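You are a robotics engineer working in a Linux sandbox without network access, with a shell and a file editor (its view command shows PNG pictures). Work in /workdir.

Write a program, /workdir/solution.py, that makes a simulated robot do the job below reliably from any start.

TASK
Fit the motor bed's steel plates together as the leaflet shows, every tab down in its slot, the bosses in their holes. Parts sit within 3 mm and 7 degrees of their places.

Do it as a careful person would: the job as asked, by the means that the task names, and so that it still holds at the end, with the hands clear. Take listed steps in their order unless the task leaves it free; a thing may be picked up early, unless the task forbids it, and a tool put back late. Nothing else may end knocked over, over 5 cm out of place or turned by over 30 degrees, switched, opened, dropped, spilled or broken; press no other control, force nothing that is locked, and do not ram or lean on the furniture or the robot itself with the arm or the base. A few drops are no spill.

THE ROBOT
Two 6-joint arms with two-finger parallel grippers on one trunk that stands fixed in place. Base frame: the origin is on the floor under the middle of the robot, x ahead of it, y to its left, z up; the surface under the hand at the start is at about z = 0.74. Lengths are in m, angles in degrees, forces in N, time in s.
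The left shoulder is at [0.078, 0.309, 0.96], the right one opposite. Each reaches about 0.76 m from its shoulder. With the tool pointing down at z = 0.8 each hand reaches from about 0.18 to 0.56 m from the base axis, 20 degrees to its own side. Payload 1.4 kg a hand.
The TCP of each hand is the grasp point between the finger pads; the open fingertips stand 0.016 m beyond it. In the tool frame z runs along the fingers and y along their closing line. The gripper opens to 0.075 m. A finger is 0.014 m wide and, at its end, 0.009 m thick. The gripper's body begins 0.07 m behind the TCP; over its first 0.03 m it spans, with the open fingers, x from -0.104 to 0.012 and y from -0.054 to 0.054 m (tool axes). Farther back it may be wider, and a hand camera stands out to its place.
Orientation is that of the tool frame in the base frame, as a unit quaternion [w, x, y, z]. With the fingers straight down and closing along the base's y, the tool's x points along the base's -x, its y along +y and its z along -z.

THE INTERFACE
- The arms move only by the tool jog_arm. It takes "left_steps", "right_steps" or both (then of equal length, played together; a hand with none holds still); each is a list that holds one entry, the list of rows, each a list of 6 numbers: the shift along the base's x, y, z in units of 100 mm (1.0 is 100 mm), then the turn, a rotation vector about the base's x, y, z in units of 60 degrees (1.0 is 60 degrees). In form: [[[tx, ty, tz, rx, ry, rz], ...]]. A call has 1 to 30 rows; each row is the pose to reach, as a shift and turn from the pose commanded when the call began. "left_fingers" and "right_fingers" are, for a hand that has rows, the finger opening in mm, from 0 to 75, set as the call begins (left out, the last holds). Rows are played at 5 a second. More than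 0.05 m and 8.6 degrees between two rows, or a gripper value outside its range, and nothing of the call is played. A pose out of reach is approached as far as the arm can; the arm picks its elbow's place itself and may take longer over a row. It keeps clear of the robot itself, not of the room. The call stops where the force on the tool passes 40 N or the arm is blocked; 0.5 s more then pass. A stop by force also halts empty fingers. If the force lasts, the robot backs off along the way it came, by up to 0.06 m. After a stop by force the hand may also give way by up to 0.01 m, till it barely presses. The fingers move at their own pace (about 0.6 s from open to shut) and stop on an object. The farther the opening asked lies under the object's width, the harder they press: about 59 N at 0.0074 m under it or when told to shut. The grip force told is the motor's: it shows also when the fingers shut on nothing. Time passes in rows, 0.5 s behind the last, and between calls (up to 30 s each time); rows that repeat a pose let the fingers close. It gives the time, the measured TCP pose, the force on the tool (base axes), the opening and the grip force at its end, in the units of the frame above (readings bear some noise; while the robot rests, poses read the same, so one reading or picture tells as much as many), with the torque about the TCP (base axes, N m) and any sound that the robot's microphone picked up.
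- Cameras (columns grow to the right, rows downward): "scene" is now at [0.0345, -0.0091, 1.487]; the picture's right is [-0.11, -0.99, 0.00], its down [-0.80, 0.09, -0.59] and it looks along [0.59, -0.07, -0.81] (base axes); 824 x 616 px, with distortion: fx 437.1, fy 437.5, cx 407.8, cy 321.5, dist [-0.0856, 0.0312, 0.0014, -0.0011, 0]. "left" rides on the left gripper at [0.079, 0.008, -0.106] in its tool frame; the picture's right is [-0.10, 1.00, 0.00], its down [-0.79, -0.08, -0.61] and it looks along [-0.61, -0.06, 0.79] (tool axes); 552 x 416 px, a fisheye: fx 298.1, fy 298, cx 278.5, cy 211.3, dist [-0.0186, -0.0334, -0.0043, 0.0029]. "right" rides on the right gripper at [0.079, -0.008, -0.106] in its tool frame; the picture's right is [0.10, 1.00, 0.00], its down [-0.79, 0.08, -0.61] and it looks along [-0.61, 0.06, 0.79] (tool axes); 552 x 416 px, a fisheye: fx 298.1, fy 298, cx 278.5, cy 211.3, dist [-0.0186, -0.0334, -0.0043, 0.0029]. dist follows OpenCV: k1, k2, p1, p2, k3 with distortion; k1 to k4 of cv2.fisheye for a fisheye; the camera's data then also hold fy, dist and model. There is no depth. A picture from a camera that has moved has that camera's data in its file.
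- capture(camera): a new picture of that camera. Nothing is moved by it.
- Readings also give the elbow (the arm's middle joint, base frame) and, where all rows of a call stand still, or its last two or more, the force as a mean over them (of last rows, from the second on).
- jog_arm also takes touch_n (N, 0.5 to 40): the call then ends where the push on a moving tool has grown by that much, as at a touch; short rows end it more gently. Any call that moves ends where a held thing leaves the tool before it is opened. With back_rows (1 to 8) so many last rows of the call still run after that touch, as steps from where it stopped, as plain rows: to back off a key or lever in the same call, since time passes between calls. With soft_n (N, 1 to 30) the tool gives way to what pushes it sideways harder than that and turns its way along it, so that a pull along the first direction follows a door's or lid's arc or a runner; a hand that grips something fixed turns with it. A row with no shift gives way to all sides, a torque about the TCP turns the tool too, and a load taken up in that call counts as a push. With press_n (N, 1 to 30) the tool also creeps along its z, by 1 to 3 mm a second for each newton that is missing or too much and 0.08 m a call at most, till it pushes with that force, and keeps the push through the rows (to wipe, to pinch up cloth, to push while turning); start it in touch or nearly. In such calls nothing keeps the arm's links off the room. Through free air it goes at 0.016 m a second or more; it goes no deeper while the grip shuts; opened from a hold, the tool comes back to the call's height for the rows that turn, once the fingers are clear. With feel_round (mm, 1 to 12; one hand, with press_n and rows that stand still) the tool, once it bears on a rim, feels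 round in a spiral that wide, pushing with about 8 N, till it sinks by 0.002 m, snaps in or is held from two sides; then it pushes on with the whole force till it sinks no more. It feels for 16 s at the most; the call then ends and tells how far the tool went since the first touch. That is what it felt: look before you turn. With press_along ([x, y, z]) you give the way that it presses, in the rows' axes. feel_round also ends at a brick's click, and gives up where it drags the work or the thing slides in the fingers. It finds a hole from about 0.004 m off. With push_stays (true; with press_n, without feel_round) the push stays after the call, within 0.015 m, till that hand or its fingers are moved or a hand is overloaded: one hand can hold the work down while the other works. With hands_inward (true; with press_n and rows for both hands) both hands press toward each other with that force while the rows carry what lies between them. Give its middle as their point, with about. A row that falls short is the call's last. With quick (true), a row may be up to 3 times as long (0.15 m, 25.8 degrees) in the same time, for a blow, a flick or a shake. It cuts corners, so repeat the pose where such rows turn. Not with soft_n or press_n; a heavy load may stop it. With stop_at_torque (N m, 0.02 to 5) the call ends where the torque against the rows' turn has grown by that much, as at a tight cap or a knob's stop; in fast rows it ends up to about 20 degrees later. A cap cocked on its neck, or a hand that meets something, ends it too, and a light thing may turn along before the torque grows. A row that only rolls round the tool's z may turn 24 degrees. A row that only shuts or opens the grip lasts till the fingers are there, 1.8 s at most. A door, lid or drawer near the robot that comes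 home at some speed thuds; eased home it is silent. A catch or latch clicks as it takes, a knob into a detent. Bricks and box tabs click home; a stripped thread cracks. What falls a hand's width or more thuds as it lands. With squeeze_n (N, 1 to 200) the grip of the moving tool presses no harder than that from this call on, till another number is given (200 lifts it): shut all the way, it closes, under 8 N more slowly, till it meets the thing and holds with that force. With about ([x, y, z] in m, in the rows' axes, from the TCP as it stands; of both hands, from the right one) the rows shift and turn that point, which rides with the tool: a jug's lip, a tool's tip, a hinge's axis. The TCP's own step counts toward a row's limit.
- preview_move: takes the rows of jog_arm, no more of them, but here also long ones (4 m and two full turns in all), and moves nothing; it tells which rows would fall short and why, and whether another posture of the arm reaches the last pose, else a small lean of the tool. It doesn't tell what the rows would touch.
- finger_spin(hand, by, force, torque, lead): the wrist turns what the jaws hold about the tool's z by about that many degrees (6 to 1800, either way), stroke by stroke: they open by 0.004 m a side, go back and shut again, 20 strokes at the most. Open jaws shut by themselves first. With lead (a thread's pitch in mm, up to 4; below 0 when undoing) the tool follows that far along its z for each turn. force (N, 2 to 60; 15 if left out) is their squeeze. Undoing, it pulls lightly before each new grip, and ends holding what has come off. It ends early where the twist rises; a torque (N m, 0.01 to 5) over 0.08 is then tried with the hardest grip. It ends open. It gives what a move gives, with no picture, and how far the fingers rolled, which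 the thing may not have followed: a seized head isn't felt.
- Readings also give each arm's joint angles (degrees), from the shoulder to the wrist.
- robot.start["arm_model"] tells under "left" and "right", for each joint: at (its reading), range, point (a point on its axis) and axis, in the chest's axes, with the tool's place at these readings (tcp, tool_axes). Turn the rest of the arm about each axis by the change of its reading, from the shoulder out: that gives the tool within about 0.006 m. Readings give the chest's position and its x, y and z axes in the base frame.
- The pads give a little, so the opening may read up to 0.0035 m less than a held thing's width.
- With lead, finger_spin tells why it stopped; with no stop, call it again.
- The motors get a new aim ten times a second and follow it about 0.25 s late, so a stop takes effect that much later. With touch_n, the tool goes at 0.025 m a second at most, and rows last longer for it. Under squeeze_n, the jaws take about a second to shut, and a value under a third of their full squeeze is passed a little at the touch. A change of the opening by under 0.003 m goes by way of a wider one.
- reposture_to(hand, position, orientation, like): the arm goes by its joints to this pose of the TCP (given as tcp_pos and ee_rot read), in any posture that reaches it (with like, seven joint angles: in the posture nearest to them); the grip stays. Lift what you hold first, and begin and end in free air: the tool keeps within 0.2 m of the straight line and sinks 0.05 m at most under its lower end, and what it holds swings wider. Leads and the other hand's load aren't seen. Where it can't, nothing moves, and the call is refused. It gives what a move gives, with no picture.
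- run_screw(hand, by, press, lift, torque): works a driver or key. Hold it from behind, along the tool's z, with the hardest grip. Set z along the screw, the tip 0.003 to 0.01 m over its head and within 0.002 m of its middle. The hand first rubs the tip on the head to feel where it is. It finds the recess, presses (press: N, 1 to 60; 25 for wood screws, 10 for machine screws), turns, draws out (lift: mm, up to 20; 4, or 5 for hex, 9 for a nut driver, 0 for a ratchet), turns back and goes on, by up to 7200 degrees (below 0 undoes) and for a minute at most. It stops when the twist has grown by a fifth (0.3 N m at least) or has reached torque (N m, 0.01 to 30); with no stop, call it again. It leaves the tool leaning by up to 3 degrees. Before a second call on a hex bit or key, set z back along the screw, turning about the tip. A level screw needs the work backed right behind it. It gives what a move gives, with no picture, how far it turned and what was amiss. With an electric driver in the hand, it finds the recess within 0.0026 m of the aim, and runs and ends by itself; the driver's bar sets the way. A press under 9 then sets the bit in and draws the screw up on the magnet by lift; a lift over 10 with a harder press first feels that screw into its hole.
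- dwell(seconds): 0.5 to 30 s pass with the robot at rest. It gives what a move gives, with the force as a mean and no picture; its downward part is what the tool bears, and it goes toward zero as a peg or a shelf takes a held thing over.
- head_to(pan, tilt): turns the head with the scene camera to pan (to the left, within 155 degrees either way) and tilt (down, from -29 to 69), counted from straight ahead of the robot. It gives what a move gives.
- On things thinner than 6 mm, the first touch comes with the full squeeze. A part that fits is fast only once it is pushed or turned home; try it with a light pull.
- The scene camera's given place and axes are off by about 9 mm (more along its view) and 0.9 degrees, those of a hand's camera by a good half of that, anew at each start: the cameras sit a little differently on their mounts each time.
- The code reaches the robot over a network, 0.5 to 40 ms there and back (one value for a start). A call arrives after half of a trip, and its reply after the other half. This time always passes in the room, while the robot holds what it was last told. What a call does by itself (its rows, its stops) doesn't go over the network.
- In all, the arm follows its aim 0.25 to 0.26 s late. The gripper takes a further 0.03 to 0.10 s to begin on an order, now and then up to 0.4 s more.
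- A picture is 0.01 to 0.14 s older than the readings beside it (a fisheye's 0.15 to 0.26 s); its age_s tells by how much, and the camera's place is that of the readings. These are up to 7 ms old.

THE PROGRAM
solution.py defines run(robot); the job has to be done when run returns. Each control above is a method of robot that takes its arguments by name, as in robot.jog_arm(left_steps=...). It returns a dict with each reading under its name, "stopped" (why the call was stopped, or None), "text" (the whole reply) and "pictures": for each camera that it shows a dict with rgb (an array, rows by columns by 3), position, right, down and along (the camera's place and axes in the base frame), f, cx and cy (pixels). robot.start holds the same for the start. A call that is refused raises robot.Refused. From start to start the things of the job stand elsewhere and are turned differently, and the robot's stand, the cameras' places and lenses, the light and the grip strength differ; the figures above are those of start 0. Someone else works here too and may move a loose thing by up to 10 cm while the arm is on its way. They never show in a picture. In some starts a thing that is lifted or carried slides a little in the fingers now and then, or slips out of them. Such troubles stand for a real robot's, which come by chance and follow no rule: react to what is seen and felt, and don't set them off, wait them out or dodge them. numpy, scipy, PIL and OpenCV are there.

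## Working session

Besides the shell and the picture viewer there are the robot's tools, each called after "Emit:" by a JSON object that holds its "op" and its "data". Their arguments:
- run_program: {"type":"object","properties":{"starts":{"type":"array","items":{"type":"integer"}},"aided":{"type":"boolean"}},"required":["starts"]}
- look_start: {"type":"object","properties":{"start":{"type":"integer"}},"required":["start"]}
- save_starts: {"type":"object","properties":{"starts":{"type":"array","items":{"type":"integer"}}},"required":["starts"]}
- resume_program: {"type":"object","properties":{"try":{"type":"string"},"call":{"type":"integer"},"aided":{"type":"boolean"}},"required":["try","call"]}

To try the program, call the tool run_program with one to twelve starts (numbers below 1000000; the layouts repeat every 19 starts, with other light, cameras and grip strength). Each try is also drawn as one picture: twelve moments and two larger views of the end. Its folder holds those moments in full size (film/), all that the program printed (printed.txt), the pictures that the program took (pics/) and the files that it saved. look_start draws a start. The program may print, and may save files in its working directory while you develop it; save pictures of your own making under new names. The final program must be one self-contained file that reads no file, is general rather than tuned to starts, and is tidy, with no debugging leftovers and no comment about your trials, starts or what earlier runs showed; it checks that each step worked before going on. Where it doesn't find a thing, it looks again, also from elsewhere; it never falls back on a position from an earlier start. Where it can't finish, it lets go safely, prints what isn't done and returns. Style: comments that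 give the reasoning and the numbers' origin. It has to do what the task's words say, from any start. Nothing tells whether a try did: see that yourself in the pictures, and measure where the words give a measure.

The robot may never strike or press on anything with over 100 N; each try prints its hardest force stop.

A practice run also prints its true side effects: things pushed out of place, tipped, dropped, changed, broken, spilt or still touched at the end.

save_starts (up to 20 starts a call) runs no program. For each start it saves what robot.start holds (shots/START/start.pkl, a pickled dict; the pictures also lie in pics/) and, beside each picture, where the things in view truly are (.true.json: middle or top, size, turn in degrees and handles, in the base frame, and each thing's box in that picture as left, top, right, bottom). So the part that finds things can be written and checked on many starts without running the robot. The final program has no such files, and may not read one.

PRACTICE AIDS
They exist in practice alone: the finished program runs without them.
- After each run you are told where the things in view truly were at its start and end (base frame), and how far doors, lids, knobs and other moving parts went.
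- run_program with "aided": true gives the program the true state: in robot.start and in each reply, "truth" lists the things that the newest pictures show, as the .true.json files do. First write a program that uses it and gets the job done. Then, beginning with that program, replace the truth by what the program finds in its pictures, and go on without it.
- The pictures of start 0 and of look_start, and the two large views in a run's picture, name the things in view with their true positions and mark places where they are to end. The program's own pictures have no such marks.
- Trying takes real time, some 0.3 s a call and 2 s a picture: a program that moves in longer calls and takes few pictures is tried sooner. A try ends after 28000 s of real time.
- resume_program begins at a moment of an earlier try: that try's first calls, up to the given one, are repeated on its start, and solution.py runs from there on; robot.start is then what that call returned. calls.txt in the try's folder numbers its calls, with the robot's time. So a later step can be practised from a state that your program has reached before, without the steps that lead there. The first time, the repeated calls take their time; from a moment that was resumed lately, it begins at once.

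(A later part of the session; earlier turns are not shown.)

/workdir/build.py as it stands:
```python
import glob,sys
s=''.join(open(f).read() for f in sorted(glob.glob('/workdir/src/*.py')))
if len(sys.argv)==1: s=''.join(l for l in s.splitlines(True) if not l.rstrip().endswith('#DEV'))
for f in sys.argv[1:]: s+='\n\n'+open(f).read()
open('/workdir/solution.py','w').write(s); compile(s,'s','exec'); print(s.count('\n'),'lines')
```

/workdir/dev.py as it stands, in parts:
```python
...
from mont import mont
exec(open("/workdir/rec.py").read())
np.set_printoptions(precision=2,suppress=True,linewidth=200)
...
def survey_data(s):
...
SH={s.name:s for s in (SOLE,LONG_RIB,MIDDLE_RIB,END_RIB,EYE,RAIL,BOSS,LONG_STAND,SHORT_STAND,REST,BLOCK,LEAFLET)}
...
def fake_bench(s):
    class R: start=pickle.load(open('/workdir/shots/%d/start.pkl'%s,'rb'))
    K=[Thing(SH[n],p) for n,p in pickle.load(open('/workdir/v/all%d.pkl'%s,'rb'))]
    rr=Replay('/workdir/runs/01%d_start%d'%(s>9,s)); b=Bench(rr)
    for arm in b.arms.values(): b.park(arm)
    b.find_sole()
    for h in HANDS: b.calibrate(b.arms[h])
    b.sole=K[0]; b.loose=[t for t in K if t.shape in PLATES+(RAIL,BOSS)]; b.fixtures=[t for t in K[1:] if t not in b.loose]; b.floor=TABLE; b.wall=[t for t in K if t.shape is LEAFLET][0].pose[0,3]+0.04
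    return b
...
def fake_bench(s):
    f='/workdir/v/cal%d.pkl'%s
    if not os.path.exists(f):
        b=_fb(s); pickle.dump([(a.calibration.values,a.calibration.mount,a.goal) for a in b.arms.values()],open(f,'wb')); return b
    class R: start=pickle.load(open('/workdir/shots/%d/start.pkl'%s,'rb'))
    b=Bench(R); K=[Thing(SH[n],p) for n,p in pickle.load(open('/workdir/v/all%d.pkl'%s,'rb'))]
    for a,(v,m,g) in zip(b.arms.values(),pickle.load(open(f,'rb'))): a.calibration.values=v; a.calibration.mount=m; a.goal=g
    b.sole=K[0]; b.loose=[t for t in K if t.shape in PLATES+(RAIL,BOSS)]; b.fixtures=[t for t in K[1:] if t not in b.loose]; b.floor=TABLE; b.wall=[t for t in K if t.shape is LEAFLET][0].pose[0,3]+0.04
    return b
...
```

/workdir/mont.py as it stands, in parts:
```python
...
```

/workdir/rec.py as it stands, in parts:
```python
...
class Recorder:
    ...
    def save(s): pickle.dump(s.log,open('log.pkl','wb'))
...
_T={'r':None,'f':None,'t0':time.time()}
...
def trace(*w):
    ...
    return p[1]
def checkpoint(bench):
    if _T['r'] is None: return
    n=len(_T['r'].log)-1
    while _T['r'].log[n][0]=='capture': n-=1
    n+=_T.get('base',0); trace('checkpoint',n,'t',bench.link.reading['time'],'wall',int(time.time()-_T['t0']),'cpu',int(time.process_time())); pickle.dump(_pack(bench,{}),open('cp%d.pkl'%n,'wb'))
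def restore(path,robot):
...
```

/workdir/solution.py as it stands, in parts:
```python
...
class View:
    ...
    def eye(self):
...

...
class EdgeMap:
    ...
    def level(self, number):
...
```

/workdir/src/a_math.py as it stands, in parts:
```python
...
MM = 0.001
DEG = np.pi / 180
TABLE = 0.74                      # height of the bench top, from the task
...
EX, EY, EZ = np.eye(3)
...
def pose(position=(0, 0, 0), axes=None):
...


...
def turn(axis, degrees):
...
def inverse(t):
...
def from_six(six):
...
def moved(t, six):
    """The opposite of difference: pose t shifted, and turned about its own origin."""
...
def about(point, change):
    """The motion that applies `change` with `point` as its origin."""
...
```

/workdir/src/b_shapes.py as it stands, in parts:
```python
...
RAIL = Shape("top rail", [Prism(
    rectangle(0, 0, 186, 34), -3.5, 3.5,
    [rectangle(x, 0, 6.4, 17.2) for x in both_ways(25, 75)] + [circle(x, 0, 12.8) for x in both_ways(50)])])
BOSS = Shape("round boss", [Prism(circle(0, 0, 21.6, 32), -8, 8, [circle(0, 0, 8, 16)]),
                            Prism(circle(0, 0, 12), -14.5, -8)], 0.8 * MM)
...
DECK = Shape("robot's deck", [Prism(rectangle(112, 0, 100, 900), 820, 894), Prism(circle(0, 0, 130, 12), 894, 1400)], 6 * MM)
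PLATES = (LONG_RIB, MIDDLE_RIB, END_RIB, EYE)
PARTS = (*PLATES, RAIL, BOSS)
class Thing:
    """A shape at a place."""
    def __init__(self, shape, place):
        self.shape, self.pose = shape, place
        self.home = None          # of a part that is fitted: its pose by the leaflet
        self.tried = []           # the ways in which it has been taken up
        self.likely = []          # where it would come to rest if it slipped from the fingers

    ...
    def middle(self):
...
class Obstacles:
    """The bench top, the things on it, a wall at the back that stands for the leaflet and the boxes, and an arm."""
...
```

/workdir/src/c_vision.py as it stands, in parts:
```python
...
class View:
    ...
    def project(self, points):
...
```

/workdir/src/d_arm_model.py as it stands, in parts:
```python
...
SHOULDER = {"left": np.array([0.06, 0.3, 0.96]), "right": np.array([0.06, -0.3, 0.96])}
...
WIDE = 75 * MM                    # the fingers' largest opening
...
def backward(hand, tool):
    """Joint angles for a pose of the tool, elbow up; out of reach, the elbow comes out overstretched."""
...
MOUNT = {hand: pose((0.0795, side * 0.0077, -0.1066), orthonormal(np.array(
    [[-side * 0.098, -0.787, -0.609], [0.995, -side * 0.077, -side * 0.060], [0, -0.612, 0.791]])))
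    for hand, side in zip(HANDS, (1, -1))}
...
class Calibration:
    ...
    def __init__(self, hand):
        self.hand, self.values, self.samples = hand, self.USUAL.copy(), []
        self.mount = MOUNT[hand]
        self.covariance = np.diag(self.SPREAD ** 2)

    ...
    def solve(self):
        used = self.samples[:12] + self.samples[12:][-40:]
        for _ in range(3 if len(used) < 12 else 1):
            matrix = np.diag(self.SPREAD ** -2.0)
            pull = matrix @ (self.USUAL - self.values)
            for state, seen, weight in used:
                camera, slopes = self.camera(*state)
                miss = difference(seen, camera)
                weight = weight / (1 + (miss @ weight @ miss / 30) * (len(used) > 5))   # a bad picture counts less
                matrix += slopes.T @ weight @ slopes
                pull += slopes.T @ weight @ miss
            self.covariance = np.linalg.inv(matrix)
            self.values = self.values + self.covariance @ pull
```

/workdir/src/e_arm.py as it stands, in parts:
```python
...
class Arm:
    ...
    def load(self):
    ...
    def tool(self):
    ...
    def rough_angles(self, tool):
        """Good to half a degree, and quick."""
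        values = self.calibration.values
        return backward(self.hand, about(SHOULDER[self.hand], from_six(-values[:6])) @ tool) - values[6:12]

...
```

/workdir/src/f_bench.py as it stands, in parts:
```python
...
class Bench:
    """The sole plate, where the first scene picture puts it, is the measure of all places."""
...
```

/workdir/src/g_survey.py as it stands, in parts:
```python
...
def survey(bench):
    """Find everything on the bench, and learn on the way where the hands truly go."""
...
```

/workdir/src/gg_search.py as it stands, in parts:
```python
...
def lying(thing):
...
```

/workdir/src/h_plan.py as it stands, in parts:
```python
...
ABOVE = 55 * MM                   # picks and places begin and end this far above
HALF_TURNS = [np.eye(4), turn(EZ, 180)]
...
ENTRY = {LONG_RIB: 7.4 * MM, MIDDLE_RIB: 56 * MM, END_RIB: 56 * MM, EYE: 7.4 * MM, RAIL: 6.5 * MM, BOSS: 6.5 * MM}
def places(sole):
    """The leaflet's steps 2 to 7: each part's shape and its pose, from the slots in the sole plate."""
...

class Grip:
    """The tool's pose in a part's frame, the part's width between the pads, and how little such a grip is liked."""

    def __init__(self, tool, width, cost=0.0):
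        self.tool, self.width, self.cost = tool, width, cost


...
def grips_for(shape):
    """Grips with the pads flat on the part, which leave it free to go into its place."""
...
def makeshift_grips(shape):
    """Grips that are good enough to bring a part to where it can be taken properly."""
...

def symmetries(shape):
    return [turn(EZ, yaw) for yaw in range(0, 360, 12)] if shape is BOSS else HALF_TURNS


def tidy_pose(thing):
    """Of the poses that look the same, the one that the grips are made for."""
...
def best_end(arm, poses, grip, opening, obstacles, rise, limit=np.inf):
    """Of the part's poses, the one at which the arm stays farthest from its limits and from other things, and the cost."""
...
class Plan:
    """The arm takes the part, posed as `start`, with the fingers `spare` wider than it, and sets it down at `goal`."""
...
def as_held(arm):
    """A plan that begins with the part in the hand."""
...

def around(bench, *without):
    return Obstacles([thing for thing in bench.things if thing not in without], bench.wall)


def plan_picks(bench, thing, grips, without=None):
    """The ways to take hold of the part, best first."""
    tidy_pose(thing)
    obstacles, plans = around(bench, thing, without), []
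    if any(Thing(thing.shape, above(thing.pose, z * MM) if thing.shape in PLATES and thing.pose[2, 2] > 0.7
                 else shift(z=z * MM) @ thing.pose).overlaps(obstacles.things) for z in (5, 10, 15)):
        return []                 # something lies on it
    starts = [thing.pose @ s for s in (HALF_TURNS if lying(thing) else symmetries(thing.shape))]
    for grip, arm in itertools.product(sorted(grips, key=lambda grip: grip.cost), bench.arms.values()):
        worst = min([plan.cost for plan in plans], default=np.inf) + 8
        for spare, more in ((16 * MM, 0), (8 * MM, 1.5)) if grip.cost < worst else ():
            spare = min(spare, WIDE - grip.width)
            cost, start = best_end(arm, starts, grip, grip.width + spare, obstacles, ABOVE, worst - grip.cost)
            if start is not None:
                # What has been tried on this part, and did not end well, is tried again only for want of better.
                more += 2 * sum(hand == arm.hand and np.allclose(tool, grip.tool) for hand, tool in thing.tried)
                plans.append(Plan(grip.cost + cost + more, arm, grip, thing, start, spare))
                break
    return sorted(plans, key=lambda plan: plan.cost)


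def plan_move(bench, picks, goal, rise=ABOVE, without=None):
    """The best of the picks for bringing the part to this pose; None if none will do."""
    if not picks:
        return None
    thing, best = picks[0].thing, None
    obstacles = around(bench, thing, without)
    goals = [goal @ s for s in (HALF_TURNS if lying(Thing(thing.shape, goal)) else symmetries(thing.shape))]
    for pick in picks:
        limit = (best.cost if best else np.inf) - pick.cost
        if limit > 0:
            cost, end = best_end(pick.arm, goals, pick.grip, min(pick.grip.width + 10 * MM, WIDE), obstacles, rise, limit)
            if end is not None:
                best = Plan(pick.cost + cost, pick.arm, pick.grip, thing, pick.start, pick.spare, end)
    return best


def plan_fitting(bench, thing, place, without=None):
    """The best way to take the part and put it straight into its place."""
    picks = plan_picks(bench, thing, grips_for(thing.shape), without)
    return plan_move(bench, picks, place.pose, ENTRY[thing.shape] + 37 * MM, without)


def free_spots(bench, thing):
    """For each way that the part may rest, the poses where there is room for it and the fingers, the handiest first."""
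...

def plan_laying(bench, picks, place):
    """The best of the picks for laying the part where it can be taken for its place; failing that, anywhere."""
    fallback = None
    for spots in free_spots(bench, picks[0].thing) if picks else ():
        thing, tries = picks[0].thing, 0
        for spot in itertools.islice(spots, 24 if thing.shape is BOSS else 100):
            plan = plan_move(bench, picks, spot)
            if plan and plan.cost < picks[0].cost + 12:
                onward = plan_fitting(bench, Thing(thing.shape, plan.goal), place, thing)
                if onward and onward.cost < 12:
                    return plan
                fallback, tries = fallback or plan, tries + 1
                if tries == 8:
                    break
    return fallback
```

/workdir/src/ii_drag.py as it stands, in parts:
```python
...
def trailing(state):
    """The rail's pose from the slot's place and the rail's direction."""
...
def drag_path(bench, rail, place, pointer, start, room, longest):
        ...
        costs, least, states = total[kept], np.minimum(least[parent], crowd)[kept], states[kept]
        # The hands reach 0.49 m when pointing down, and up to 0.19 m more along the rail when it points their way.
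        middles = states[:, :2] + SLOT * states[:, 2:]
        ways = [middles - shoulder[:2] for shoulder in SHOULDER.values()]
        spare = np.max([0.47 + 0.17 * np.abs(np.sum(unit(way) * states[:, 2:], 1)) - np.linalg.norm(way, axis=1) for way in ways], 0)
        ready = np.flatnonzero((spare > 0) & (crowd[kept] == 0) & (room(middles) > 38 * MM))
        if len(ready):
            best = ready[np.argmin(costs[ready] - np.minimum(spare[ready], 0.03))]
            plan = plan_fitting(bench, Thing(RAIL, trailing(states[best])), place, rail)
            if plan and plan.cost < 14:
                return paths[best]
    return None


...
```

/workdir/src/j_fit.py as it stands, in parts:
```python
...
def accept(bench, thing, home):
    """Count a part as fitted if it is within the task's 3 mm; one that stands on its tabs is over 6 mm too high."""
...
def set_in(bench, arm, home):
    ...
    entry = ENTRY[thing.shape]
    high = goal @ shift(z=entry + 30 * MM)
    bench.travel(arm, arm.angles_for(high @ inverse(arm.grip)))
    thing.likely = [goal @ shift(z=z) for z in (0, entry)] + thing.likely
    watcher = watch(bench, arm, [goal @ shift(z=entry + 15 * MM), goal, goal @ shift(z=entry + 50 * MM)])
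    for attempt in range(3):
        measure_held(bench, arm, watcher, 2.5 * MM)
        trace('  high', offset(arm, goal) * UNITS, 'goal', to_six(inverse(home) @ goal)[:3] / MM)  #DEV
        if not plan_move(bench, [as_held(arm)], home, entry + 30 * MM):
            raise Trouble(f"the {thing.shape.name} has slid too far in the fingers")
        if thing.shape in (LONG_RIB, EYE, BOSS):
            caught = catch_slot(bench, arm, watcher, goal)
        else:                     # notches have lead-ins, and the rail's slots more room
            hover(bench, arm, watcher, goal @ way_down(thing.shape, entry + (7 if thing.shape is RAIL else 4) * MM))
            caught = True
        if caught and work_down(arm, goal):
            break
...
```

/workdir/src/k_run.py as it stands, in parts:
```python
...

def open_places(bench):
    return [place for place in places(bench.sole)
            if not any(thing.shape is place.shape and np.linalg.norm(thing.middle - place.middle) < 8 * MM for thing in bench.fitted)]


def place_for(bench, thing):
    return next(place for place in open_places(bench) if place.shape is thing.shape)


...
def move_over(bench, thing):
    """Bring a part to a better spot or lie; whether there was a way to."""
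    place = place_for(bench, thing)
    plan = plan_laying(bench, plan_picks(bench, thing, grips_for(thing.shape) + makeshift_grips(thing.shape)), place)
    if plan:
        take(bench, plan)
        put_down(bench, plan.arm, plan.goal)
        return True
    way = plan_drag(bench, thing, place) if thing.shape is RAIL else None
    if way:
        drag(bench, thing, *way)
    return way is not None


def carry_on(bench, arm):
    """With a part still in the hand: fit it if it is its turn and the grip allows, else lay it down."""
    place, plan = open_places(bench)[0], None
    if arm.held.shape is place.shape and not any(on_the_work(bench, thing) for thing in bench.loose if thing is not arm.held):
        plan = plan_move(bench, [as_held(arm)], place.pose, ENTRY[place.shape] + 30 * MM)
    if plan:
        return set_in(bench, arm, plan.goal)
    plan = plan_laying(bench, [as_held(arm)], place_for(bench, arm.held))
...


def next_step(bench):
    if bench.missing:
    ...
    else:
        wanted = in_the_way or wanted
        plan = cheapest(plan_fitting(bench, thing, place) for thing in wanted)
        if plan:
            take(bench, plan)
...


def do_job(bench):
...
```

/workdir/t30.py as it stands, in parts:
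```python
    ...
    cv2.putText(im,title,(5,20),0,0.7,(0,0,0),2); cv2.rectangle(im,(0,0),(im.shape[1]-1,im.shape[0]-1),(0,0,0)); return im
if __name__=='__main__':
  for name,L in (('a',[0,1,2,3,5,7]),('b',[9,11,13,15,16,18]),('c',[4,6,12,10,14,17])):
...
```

View /workdir/v/a.png

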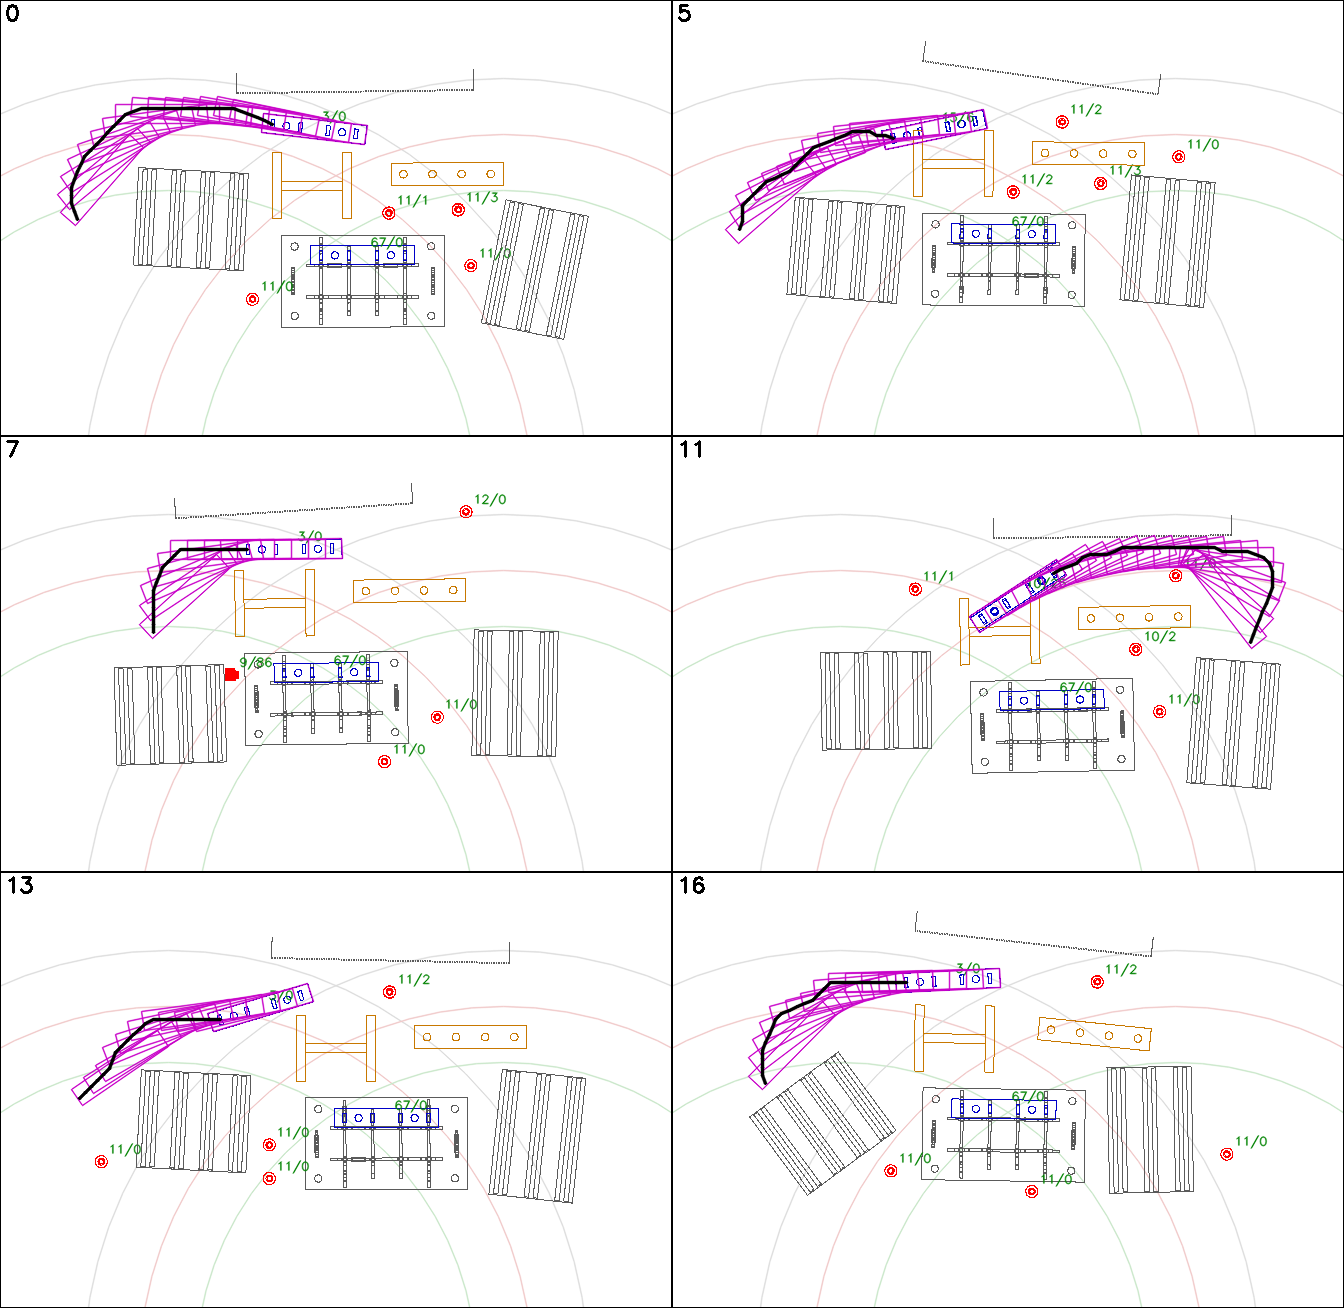

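View /workdir/v/mapc.png

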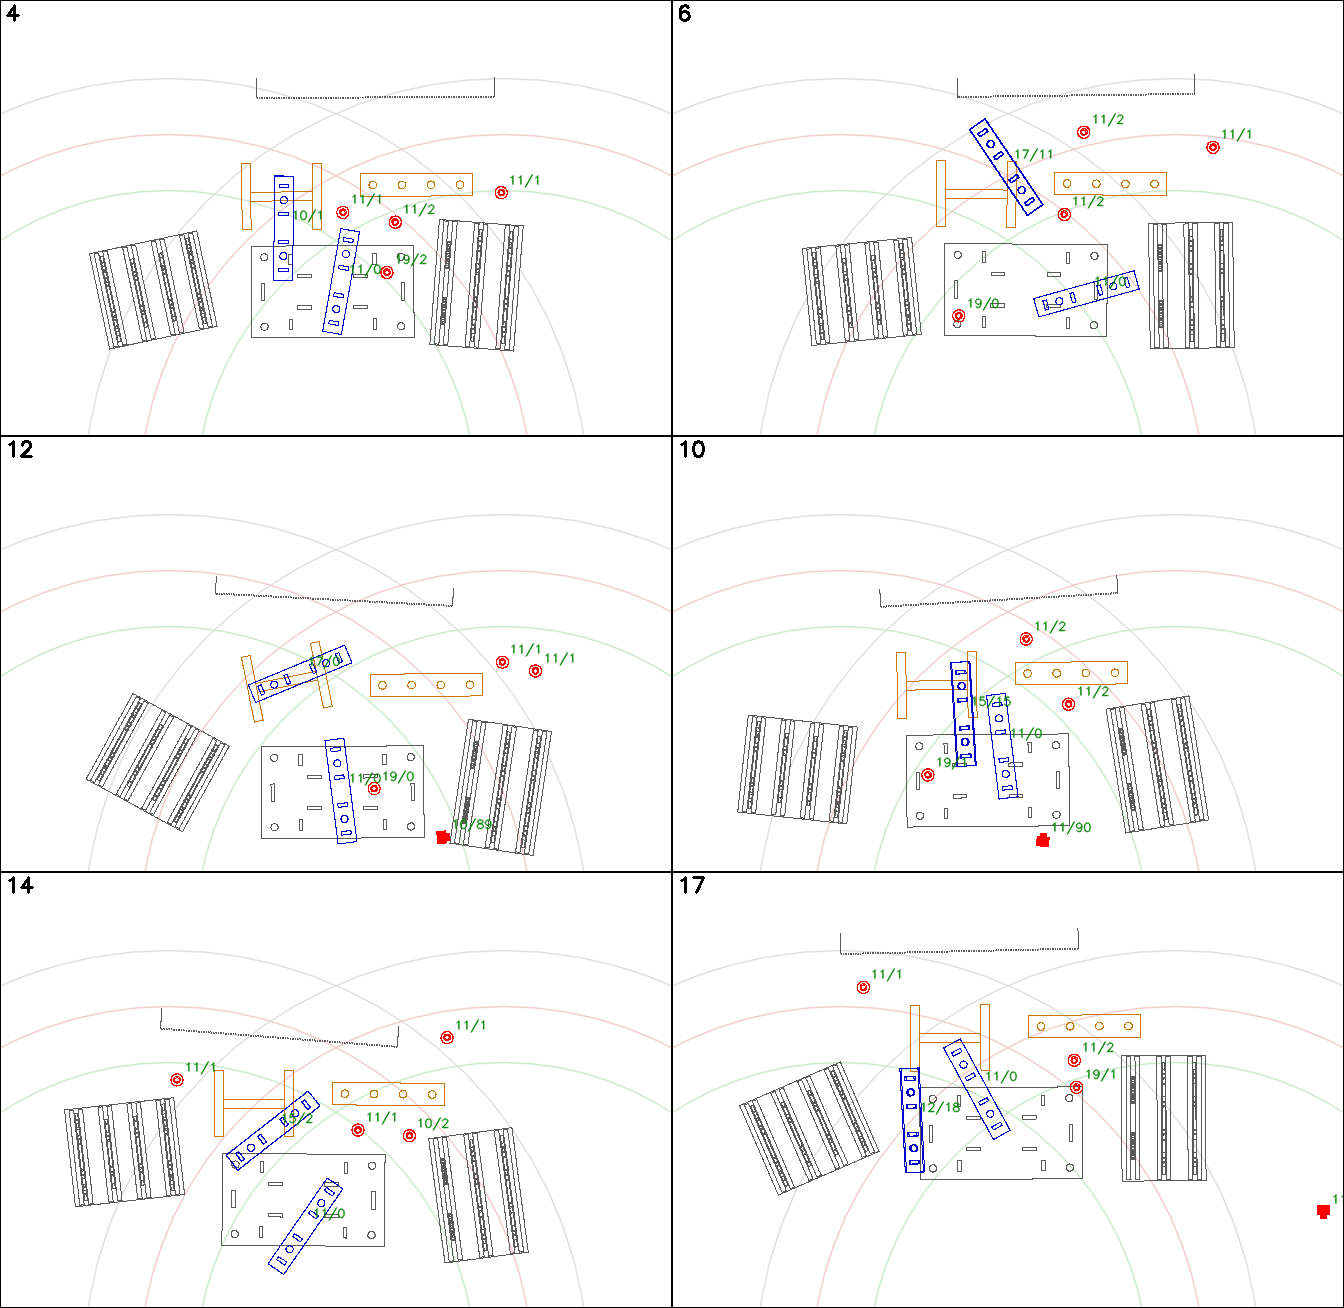

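```bash
cd /workdir && cat > t39.py <<'E'
exec(open('dev.py').read())
ims=[]
for s in range(19):
    sole,views=survey_data(s); v=views[0]; L=[Thing(SH[n],p) for n,p in pickle.load(open('v/all%d.pkl'%s,'rb')) if n=='leaflet'][0]
    im=v.rgb[...,::-1].copy(); w=L.pose[0,3]+0.04
    for x,c in ((w,(0,0,255)),):
        cv2.polylines(im,[np.rint(v.project(np.array([[x,y,TABLE] for y in np.linspace(-.66,.66,12)]))).astype(np.int32)],False,c,1)
    cy=int(v.project(np.array([w,0,TABLE]))[1]); im=im[max(cy-90,0):max(cy-90,0)+130,70:760]; cv2.putText(im,'%d %.2f'%(s,w),(5,20),0,0.6,(0,0,0),2); ims.append(im)
ims.append(ims[0]*0)
cv2.imwrite('v/a.png',np.vstack([np.hstack(ims[i:i+2]) for i in range(0,20,2)]))
E
python3 t39.py
```

```text
(no output)
```

View /workdir/v/a.png

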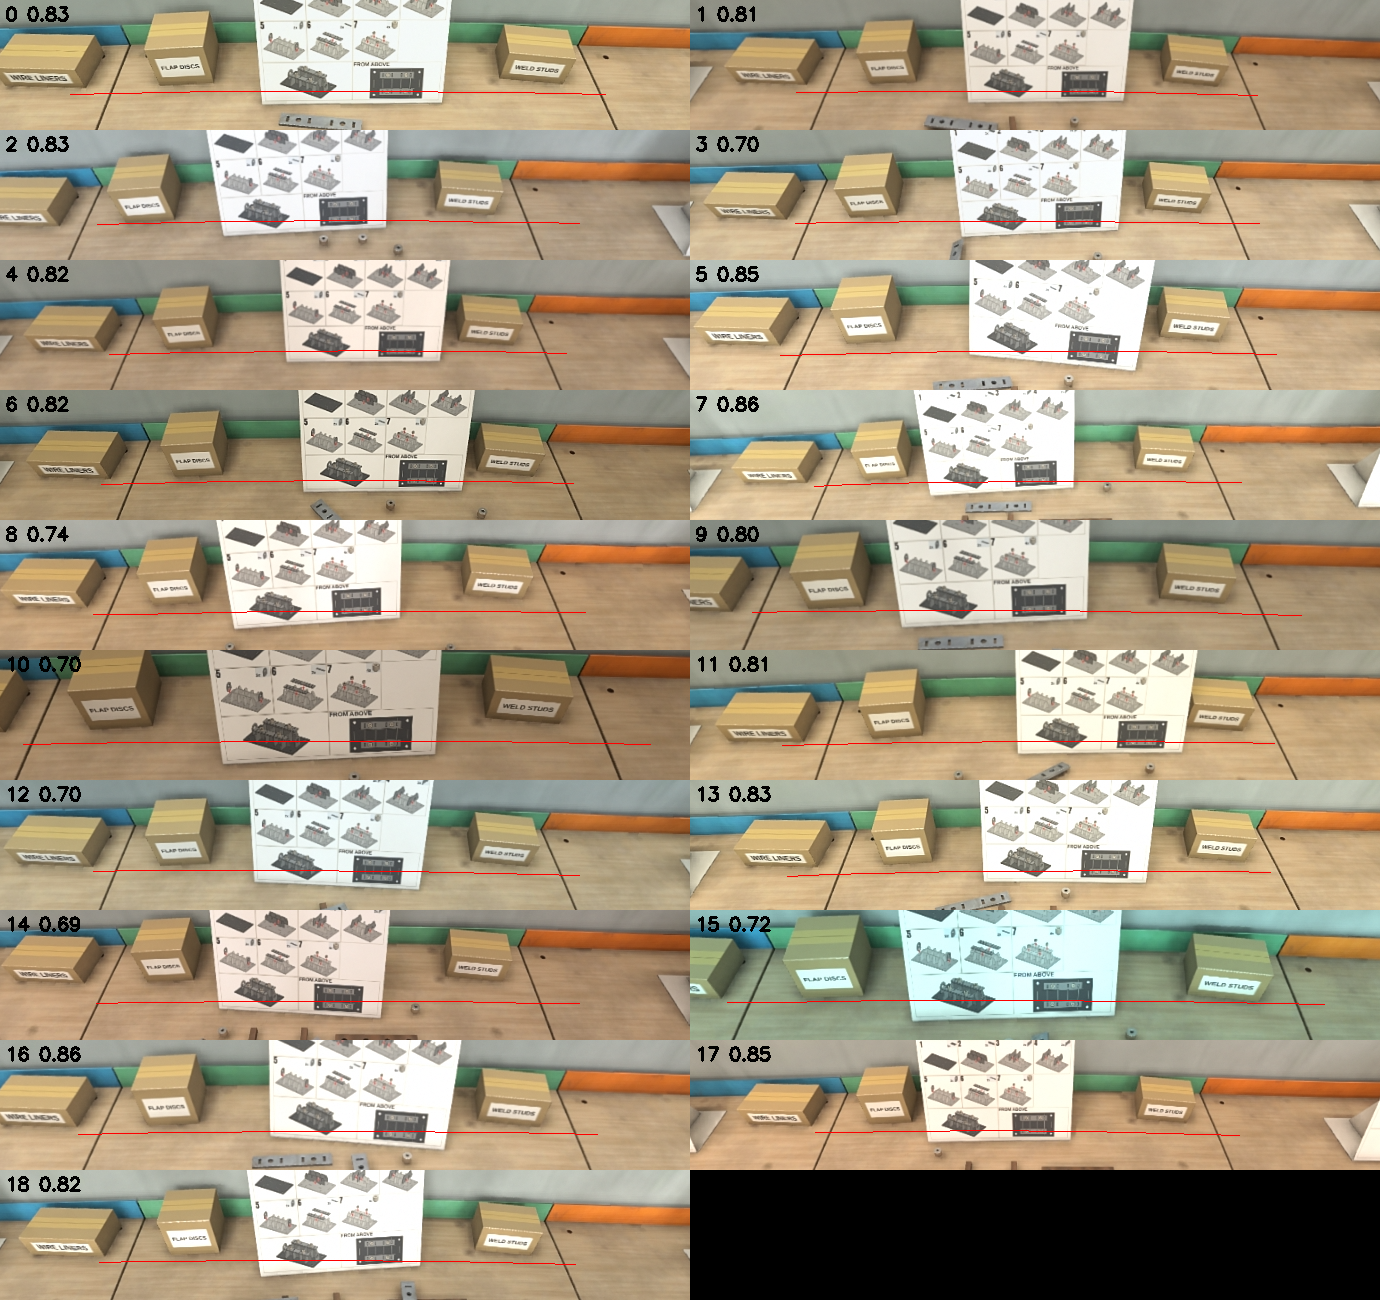

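```bash
cd /workdir && python3 - <<'E'
def sub(f,a,b,n=1):
    s=open(f).read(); assert s.count(a)>=1,(f,a); open(f,'w').write(s.replace(a,b) if n==0 else s.replace(a,b,n))
f='src/h_plan.py'
sub(f,'''class Grip:''','''def open_places(bench):
    return [place for place in places(bench.sole)
            if not any(thing.shape is place.shape and np.linalg.norm(thing.middle - place.middle) < 8 * MM for thing in bench.fitted)]


class Grip:''')
sub(f,'''def around(bench, *without):
    return Obstacles([thing for thing in bench.things if thing not in without], bench.wall)


def plan_picks(bench, thing, grips, without=None):
    """The ways to take hold of the part, best first."""
    tidy_pose(thing)
    obstacles, plans = around(bench, thing, without), []
''','''def around(bench, part, at_its_turn=False):
    """What is in the way of handling this part, now or once the parts that come before it are in their places."""
    earlier = PARTS[:PARTS.index(part.shape)] if at_its_turn else ()
    things = [thing for thing in bench.things if thing is not part and (thing.shape not in earlier or thing in bench.fitted)]
    return Obstacles(things + [place for place in open_places(bench) if place.shape in earlier], bench.wall)


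def plan_picks(bench, thing, grips, obstacles):
    """The ways to take hold of the part, best first."""
    tidy_pose(thing)
    plans = []
''')
sub(f,'''def plan_move(bench, picks, goal, rise=ABOVE, without=None):
    """The best of the picks for bringing the part to this pose; None if none will do."""
    if not picks:
        return None
    thing, best = picks[0].thing, None
    obstacles = around(bench, thing, without)
    goals = [goal @ s for s in (HALF_TURNS if lying(Thing(thing.shape, goal)) else symmetries(thing.shape))]
    for pick in picks:
        limit = (best.cost if best else np.inf) - pick.cost
        if limit > 0:
            cost, end = best_end(pick.arm, goals, pick.grip, min(pick.grip.width + 10 * MM, WIDE), obstacles, rise, limit)
            if end is not None:
                best = Plan(pick.cost + cost, pick.arm, pick.grip, thing, pick.start, pick.spare, end)
    return best


def plan_fitting(bench, thing, place, without=None):
    """The best way to take the part and put it straight into its place."""
    picks = plan_picks(bench, thing, grips_for(thing.shape), without)
    return plan_move(bench, picks, place.pose, ENTRY[thing.shape] + 37 * MM, without)
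''','''def plan_move(picks, goal, obstacles, rise=ABOVE):
    """The best of the picks for bringing the part to this pose; None if none will do."""
    best = None
    for pick in picks:
        limit = (best.cost if best else np.inf) - pick.cost
        if limit > 0.2:
            opening = min(pick.grip.width + 10 * MM, WIDE)
            cost, end = best_end(pick.arm, look_alikes(pick.thing.shape, goal), pick.grip, opening, obstacles, rise, limit)
            if end is not None:
                best = Plan(pick.cost + cost, pick.arm, pick.grip, pick.thing, pick.start, pick.spare, end)
    return best


def plan_fitting(bench, part, place, lying_at=None):
    """The best way to take the part, at its turn, from where it lies or would lie straight into its place."""
    obstacles = around(bench, part, True)
    picks = plan_picks(bench, part if lying_at is None else Thing(part.shape, lying_at), grips_for(part.shape), obstacles)
    return plan_move(picks, place.pose, obstacles, ENTRY[part.shape] + 32 * MM)
''')
sub(f,'''def symmetries(shape):
    return [turn(EZ, yaw) for yaw in range(0, 360, 12)] if shape is BOSS else HALF_TURNS
''','''def look_alikes(shape, place):
    """The poses in which a part looks the same, and the pads can still be level."""
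    round_about = shape is BOSS and not lying(Thing(shape, place))
    return place @ np.array([turn(EZ, yaw) for yaw in range(0, 360, 15 if round_about else 180)])
''')
sub(f,'''    starts = [thing.pose @ s for s in (HALF_TURNS if lying(thing) else symmetries(thing.shape))]
''','''    starts = look_alikes(thing.shape, thing.pose)
''')
sub(f,'''        worst = min([plan.cost for plan in plans], default=np.inf) + 8''','''        worst = min([plan.cost for plan in plans], default=np.inf) + (3 if len(starts) > 2 else 10)''')
s=open(f).read(); i=s.index('def plan_laying')
s=s[:i]+'''def plan_laying(bench, picks, place):
    """The best of the picks for laying the part where it can be taken for its place; failing that, anywhere."""
    thing, fallback = picks[0].thing, None
    obstacles = around(bench, thing)
    for spots in free_spots(bench, thing):
        tries = 0
        for spot in itertools.islice(spots, 40 if thing.shape is BOSS else 100):
            plan = plan_move(picks, spot, obstacles)
            if plan and plan.cost < picks[0].cost + 12:
                onward = plan_fitting(bench, thing, place, plan.goal)
                if onward and onward.cost < 12:
                    return plan
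                fallback, tries = fallback or plan, tries + 1
                if tries == (30 if lying(Thing(thing.shape, spot)) else 8):
                    break
    return fallback
'''
open(f,'w').write(s)
sub('src/ii_drag.py',"plan_fitting(bench, Thing(RAIL, trailing(states[best])), place, rail)","plan_fitting(bench, rail, place, trailing(states[best]))")
sub('src/j_fit.py',"plan_move(bench, [as_held(arm)], home, entry + 30 * MM)","plan_move([as_held(arm)], home, around(bench, thing), entry + 20 * MM)")
f='src/k_run.py'
s=open(f).read(); i=s.index('def open_places'); j=s.index('def place_for'); s=s[:i]+s[j:]; open(f,'w').write(s)
sub(f,'''    plan = plan_laying(bench, plan_picks(bench, thing, grips_for(thing.shape) + makeshift_grips(thing.shape)), place)
''','''    picks = plan_picks(bench, thing, grips_for(thing.shape) + makeshift_grips(thing.shape), around(bench, thing))
    plan = plan_laying(bench, picks, place) if picks else None
''')
sub(f,"plan_move(bench, [as_held(arm)], place.pose, ENTRY[place.shape] + 30 * MM)","plan_move([as_held(arm)], place.pose, around(bench, arm.held), ENTRY[place.shape] + 30 * MM)")
sub(f,'''    else:
        wanted = in_the_way or wanted
''','''    elif not bench.fitted and look_ahead(bench):
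        return None
    else:
        wanted = in_the_way or wanted
''')
sub(f,'''def next_step(bench):''','''def look_ahead(bench):
    """The ribs will stand in the way of some parts that can be reached now; whether one such was moved."""
    for thing in bench.loose:
        if thing.shape not in PLATES and thing.moves < 3:
            plan = plan_fitting(bench, thing, place_for(bench, thing))
            thing.moves += 1
            if (plan is None or plan.cost > 12) and move_over(bench, thing):
                return True
            thing.moves = 3
    return False


def next_step(bench):''')
sub('src/b_shapes.py','''        self.likely = []''','''        self.moves = 0            # how often it has been moved ahead of its turn
        self.likely = []''')
sub('src/e_arm.py','''        values = self.calibration.values
        return backward(self.hand, about(SHOULDER[self.hand], from_six(-values[:6])) @ tool) - values[6:12]''','''        return backward(self.hand, self.calibration.unshift @ tool) - self.calibration.values[6:12]''')
sub('src/d_arm_model.py','''        self.mount = MOUNT[hand]
''','''        self.mount, self.unshift = MOUNT[hand], np.eye(4)
''')
sub('src/d_arm_model.py','''            self.values = self.values + self.covariance @ pull
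''','''            self.values = self.values + self.covariance @ pull
        self.unshift = inverse(about(SHOULDER[self.hand], from_six(self.values[:6])))
''')
sub('dev.py',"a.calibration.mount=m; a.goal=g","a.calibration.mount=m; a.goal=g; a.calibration.unshift=inverse(about(SHOULDER[a.hand],from_six(v[:6])))")
E
cat > t36.py <<'E'
# dry run of the whole job's planning: take/put_down/drag/set_in just teleport
exec(open('t30.py').read().split('if __name__')[0])
def d(p): return '%s%s%d:%.0f'%(p.thing.shape.name[-4].upper(),p.arm.hand[0],-round(np.arctan2(p.grip.tool[0,2],-p.grip.tool[2,2])/DEG),p.cost)
def take(b,p):
    p.thing.pose=p.start; p.arm.held=p.thing; p.arm.grip=inverse(p.grip.tool); p.thing.tried.append((p.arm.hand,p.grip.tool))
    if p.thing.shape not in PLATES or p.cost>4: out.append(d(p))
def put_down(b,arm,goal): t=arm.held; t.pose=goal; arm.held=None; out[-1]+='>%.2f,%.2f%s'%(*goal[:2,3],'L'*int(lying(t)))
def set_in(b,arm,home):
    t=arm.held; t.pose=home; arm.held=None; assert accept(b,t,home)
    if len(b.fitted) in (1,8): out.append('|')
def drag(b,t,pointer,path): t.pose=trailing(path[:11][-1]); out.append('DRAG%s%d/%d'%(pointer.arm.hand[0],pointer.spin,len(path)))
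for s in map(int,sys.argv[1:]):
    b=fake_bench(s); b.fixtures=[t for t in b.fixtures if t.shape is not DECK]+[Thing(DECK,np.eye(4))]; t0=time.process_time(); out=[]
    try:
        for n in range(40):
            if open_places(b): next_step(b)
    except Trouble as e: out.append('FAIL %s %s'%(e,[(t.middle.round(2),int(lying(t))) for t in b.loose]))
    print(s,*out,'%.0fs'%(time.process_time()-t0),flush=True)
E
export OMP_NUM_THREADS=1; (python3 t36.py 0 1 2 3 4 5 6 7 8 > v/o1.txt 2>&1 ) &  timeout 560 python3 t36.py 9 10 11 12 13 14 15 16 17 18; wait; cat v/o1.txt
```

```text
9 Br0:-0>0.44,-0.36 Br-30:0>0.44,-0.42 Rr-30:2>0.44,-0.48 DRAGl-45/24 DRAGl-45/9 | | Rr-20:3 Rl-40:5 Br-15:1 Br-40:1 Bl-72:7 Bl-67:9 15s
10 Bl0:-0>0.48,0.24 Rr-40:3>0.45,-0.42 Rr0:4>0.39,-0.51 | | Rr-10:3 Rr0:3 Br0:1 Bl-15:1 Br-30:1 FAIL the round boss cannot be taken as it lies [(array([ 0.23, -0.06,  0.75]), 1)] 20s
11 Br0:-0>0.46,-0.27 Rl-10:4>0.46,0.42 DRAGr-45/38 DRAGr-45/28 DRAGr-45/18 | | Rl-40:4 DRAGr-45/8 Rr-30:4 Br0:1 Br-15:1 Bl-40:2 Br-40:2 20s
12 Br0:-0>0.43,-0.18 Rr0:3>0.40,-0.51 | | Rl-20:2 Rr-10:3 Br-15:1 Br-15:1 Br-15:1 Br-90:5>0.43,-0.18L Br90:1>0.43,-0.45L Br38:7 28s
13 Br-30:0>0.40,0.12 Br-30:0>0.46,0.12 Bl-40:1>0.43,0.42 Rr-10:4>0.49,-0.51 |  l-60:4 | Rr-20:3 DRAGl-45/22 DRAGl-45/12 Rl-50:5 Br-40:1 Bl-30:1 Bl-30:1 Br-56:5 24s
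14 Rl-20:2>0.39,0.54 Rr0:3>0.45,-0.42 | | Rl-10:3 Rr-10:3 Br-15:1 Bl-30:1 Br-15:1 Br-50:2 33s
15 Br0:-0>0.44,-0.15 Rr0:3>0.44,-0.42 DRAGl-45/6 | | Rr-10:3 Rr-30:4 Br-15:1 Br-15:1 Br-30:1 Bl-30:1 41s
16 Bl0:-0>0.42,0.21 Br0:-0>0.45,-0.39 Rr-40:4>0.51,-0.48 DRAGl45/25 DRAGl45/15 Br-53:13>0.42,-0.51 | | Rr-40:4 Rl-50:5 Br-30:1 Bl-15:1 Br-15:1 Br-40:1 50s
17 Br-15:0>0.45,-0.39 Rl-20:4>0.60,0.24 Rr-30:5>0.51,-0.48 | | Rr-40:4 Rl-30:4 Br-30:1 Br-30:1 Bl-50:3 Br-72:4 23s
18 Bl-30:0>0.44,0.45 DRAGl-45/7 | | Rr-30:3 Rl-30:4 Br-15:1 Bl-15:1 Br-15:1 Br38:6 23s
0 Bl0:0>0.42,0.15 Br-56:10>0.48,-0.24 Rl0:3>0.45,0.42 DRAGl-45/34 DRAGl-45/24 DRAGl-45/14 | | Rl-20:3 Rl-40:5 Br-15:1 Bl-15:1 Br0:1 Br-15:1 32s
1 Bl-15:0>0.43,0.45 Rl-50:5>0.40,0.57 DRAGl-45/11 | | Rl-20:4 Rl-30:4 Br-15:1 Bl-15:1 Bl-30:1 Br-40:2 21s
2 Rr-50:5>0.46,-0.42 Rr-10:3>0.46,-0.51 | | Rr-30:4 Rr-10:3 Br-30:1 Br-50:2 FAIL the round boss cannot be taken as it lies [(array([ 0.75, -0.06,  0.75]), 0), (array([0.74, 0.04, 0.75]), 0)] 19s
3 Rr0:4>0.44,-0.45 DRAGr45/5 | | Rr-10:3 Rl-10:3 Br0:1 Br-15:1 Bl0:5 Bl38:7 39s
4 Br0:-0>0.46,-0.39 Rr-10:4>0.43,-0.45 Rl-20:2>0.46,0.51 | | Rl-10:4 Rr-20:3 Br-15:1 Br-30:1 Br20:1 Bl-40:2 38s
5 Rr-40:5>0.51,-0.42 DRAGl-45/25 DRAGl-45/17 DRAGl-45/6 | | Rl-30:4 Rr-20:3 Br-30:1 Br-40:2 Bl-30:6 Br-56:10 60s
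6 Br-15:0>0.43,-0.45 Rl-30:4>0.46,0.45 | | Rl-20:4 Rr-50:7 Br20:1 Br-30:1 Br-40:2 Br-50:2 32s
7 Bl-40:1>0.45,-0.18 Rr-30:4>0.51,-0.48 DRAGl-45/20 DRAGl-45/10 Bl75:2>0.42,0.48L | | Rl-40:4 Rr-20:3 Br-30:1 Bl-30:1 Bl38:5 FAIL the round boss cannot be taken as it lies [(array([ 0.82, -0.23,  0.75]), 0)] 24s
8 Bl0:-0>0.43,0.21 Rr0:4>0.43,-0.45 | | Rl-10:2 Rr-10:3 Bl-15:1 Bl-15:1 Bl-30:1 Br-30:1 25s
```

```bash
cd /workdir && cat > e7.py <<'E'
def run(robot):
    cv2.setNumThreads(1)
    robot=Recorder(robot); _T['r']=robot
    try:
        if robot.start['time']>1:
            path,n=open('/workdir/v/resume.txt').read().split(); _T['base']=int(n); open('base.txt','w').write(path+' '+n); b=restore('/workdir/runs/%s/cp%s.pkl'%(path,n),robot)
        else:
            b=Bench(robot); survey(b)
        if os.path.exists('/workdir/v/peek'): _T['peek']=b
        do_job(b); trace('END',len(open_places(b)),'open')
    except BaseException:
        trace(traceback.format_exc()); print(traceback.format_exc(limit=-1,chain=False)[-300:])
    finally: robot.save()
E
python3 - <<'E'
s=open('/workdir/rec.py').read()
s=s.replace("def checkpoint(bench):\n    if _T['r'] is None: return\n","def checkpoint(bench):\n    if _T['r'] is None: return\n    _T['r'].save()\n    if os.path.exists('/workdir/v/stop') or time.time()-_T['t0']>float(open('/workdir/v/limit').read()): raise KeyboardInterrupt\n")
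s=s.replace("'cpu',int(time.process_time()))","'cpu',int(time.process_time()),'MB',__import__('resource').getrusage(0).ru_maxrss//1000)")
open('/workdir/rec.py','w').write(s)
E
echo 3300 > v/limit; rm -f v/stop v/peek; python3 build.py rec.py e7.py; free -m; (for i in $(seq 1 200); do free -m | awk '/Mem/{print $3}'; sleep 10; done > v/mem.txt 2>&1 &)
```

```text
2496 lines
               total        used        free      shared  buff/cache   available
Mem:            3987         361        3451          13         394        3625
Swap:              0           0           0
```

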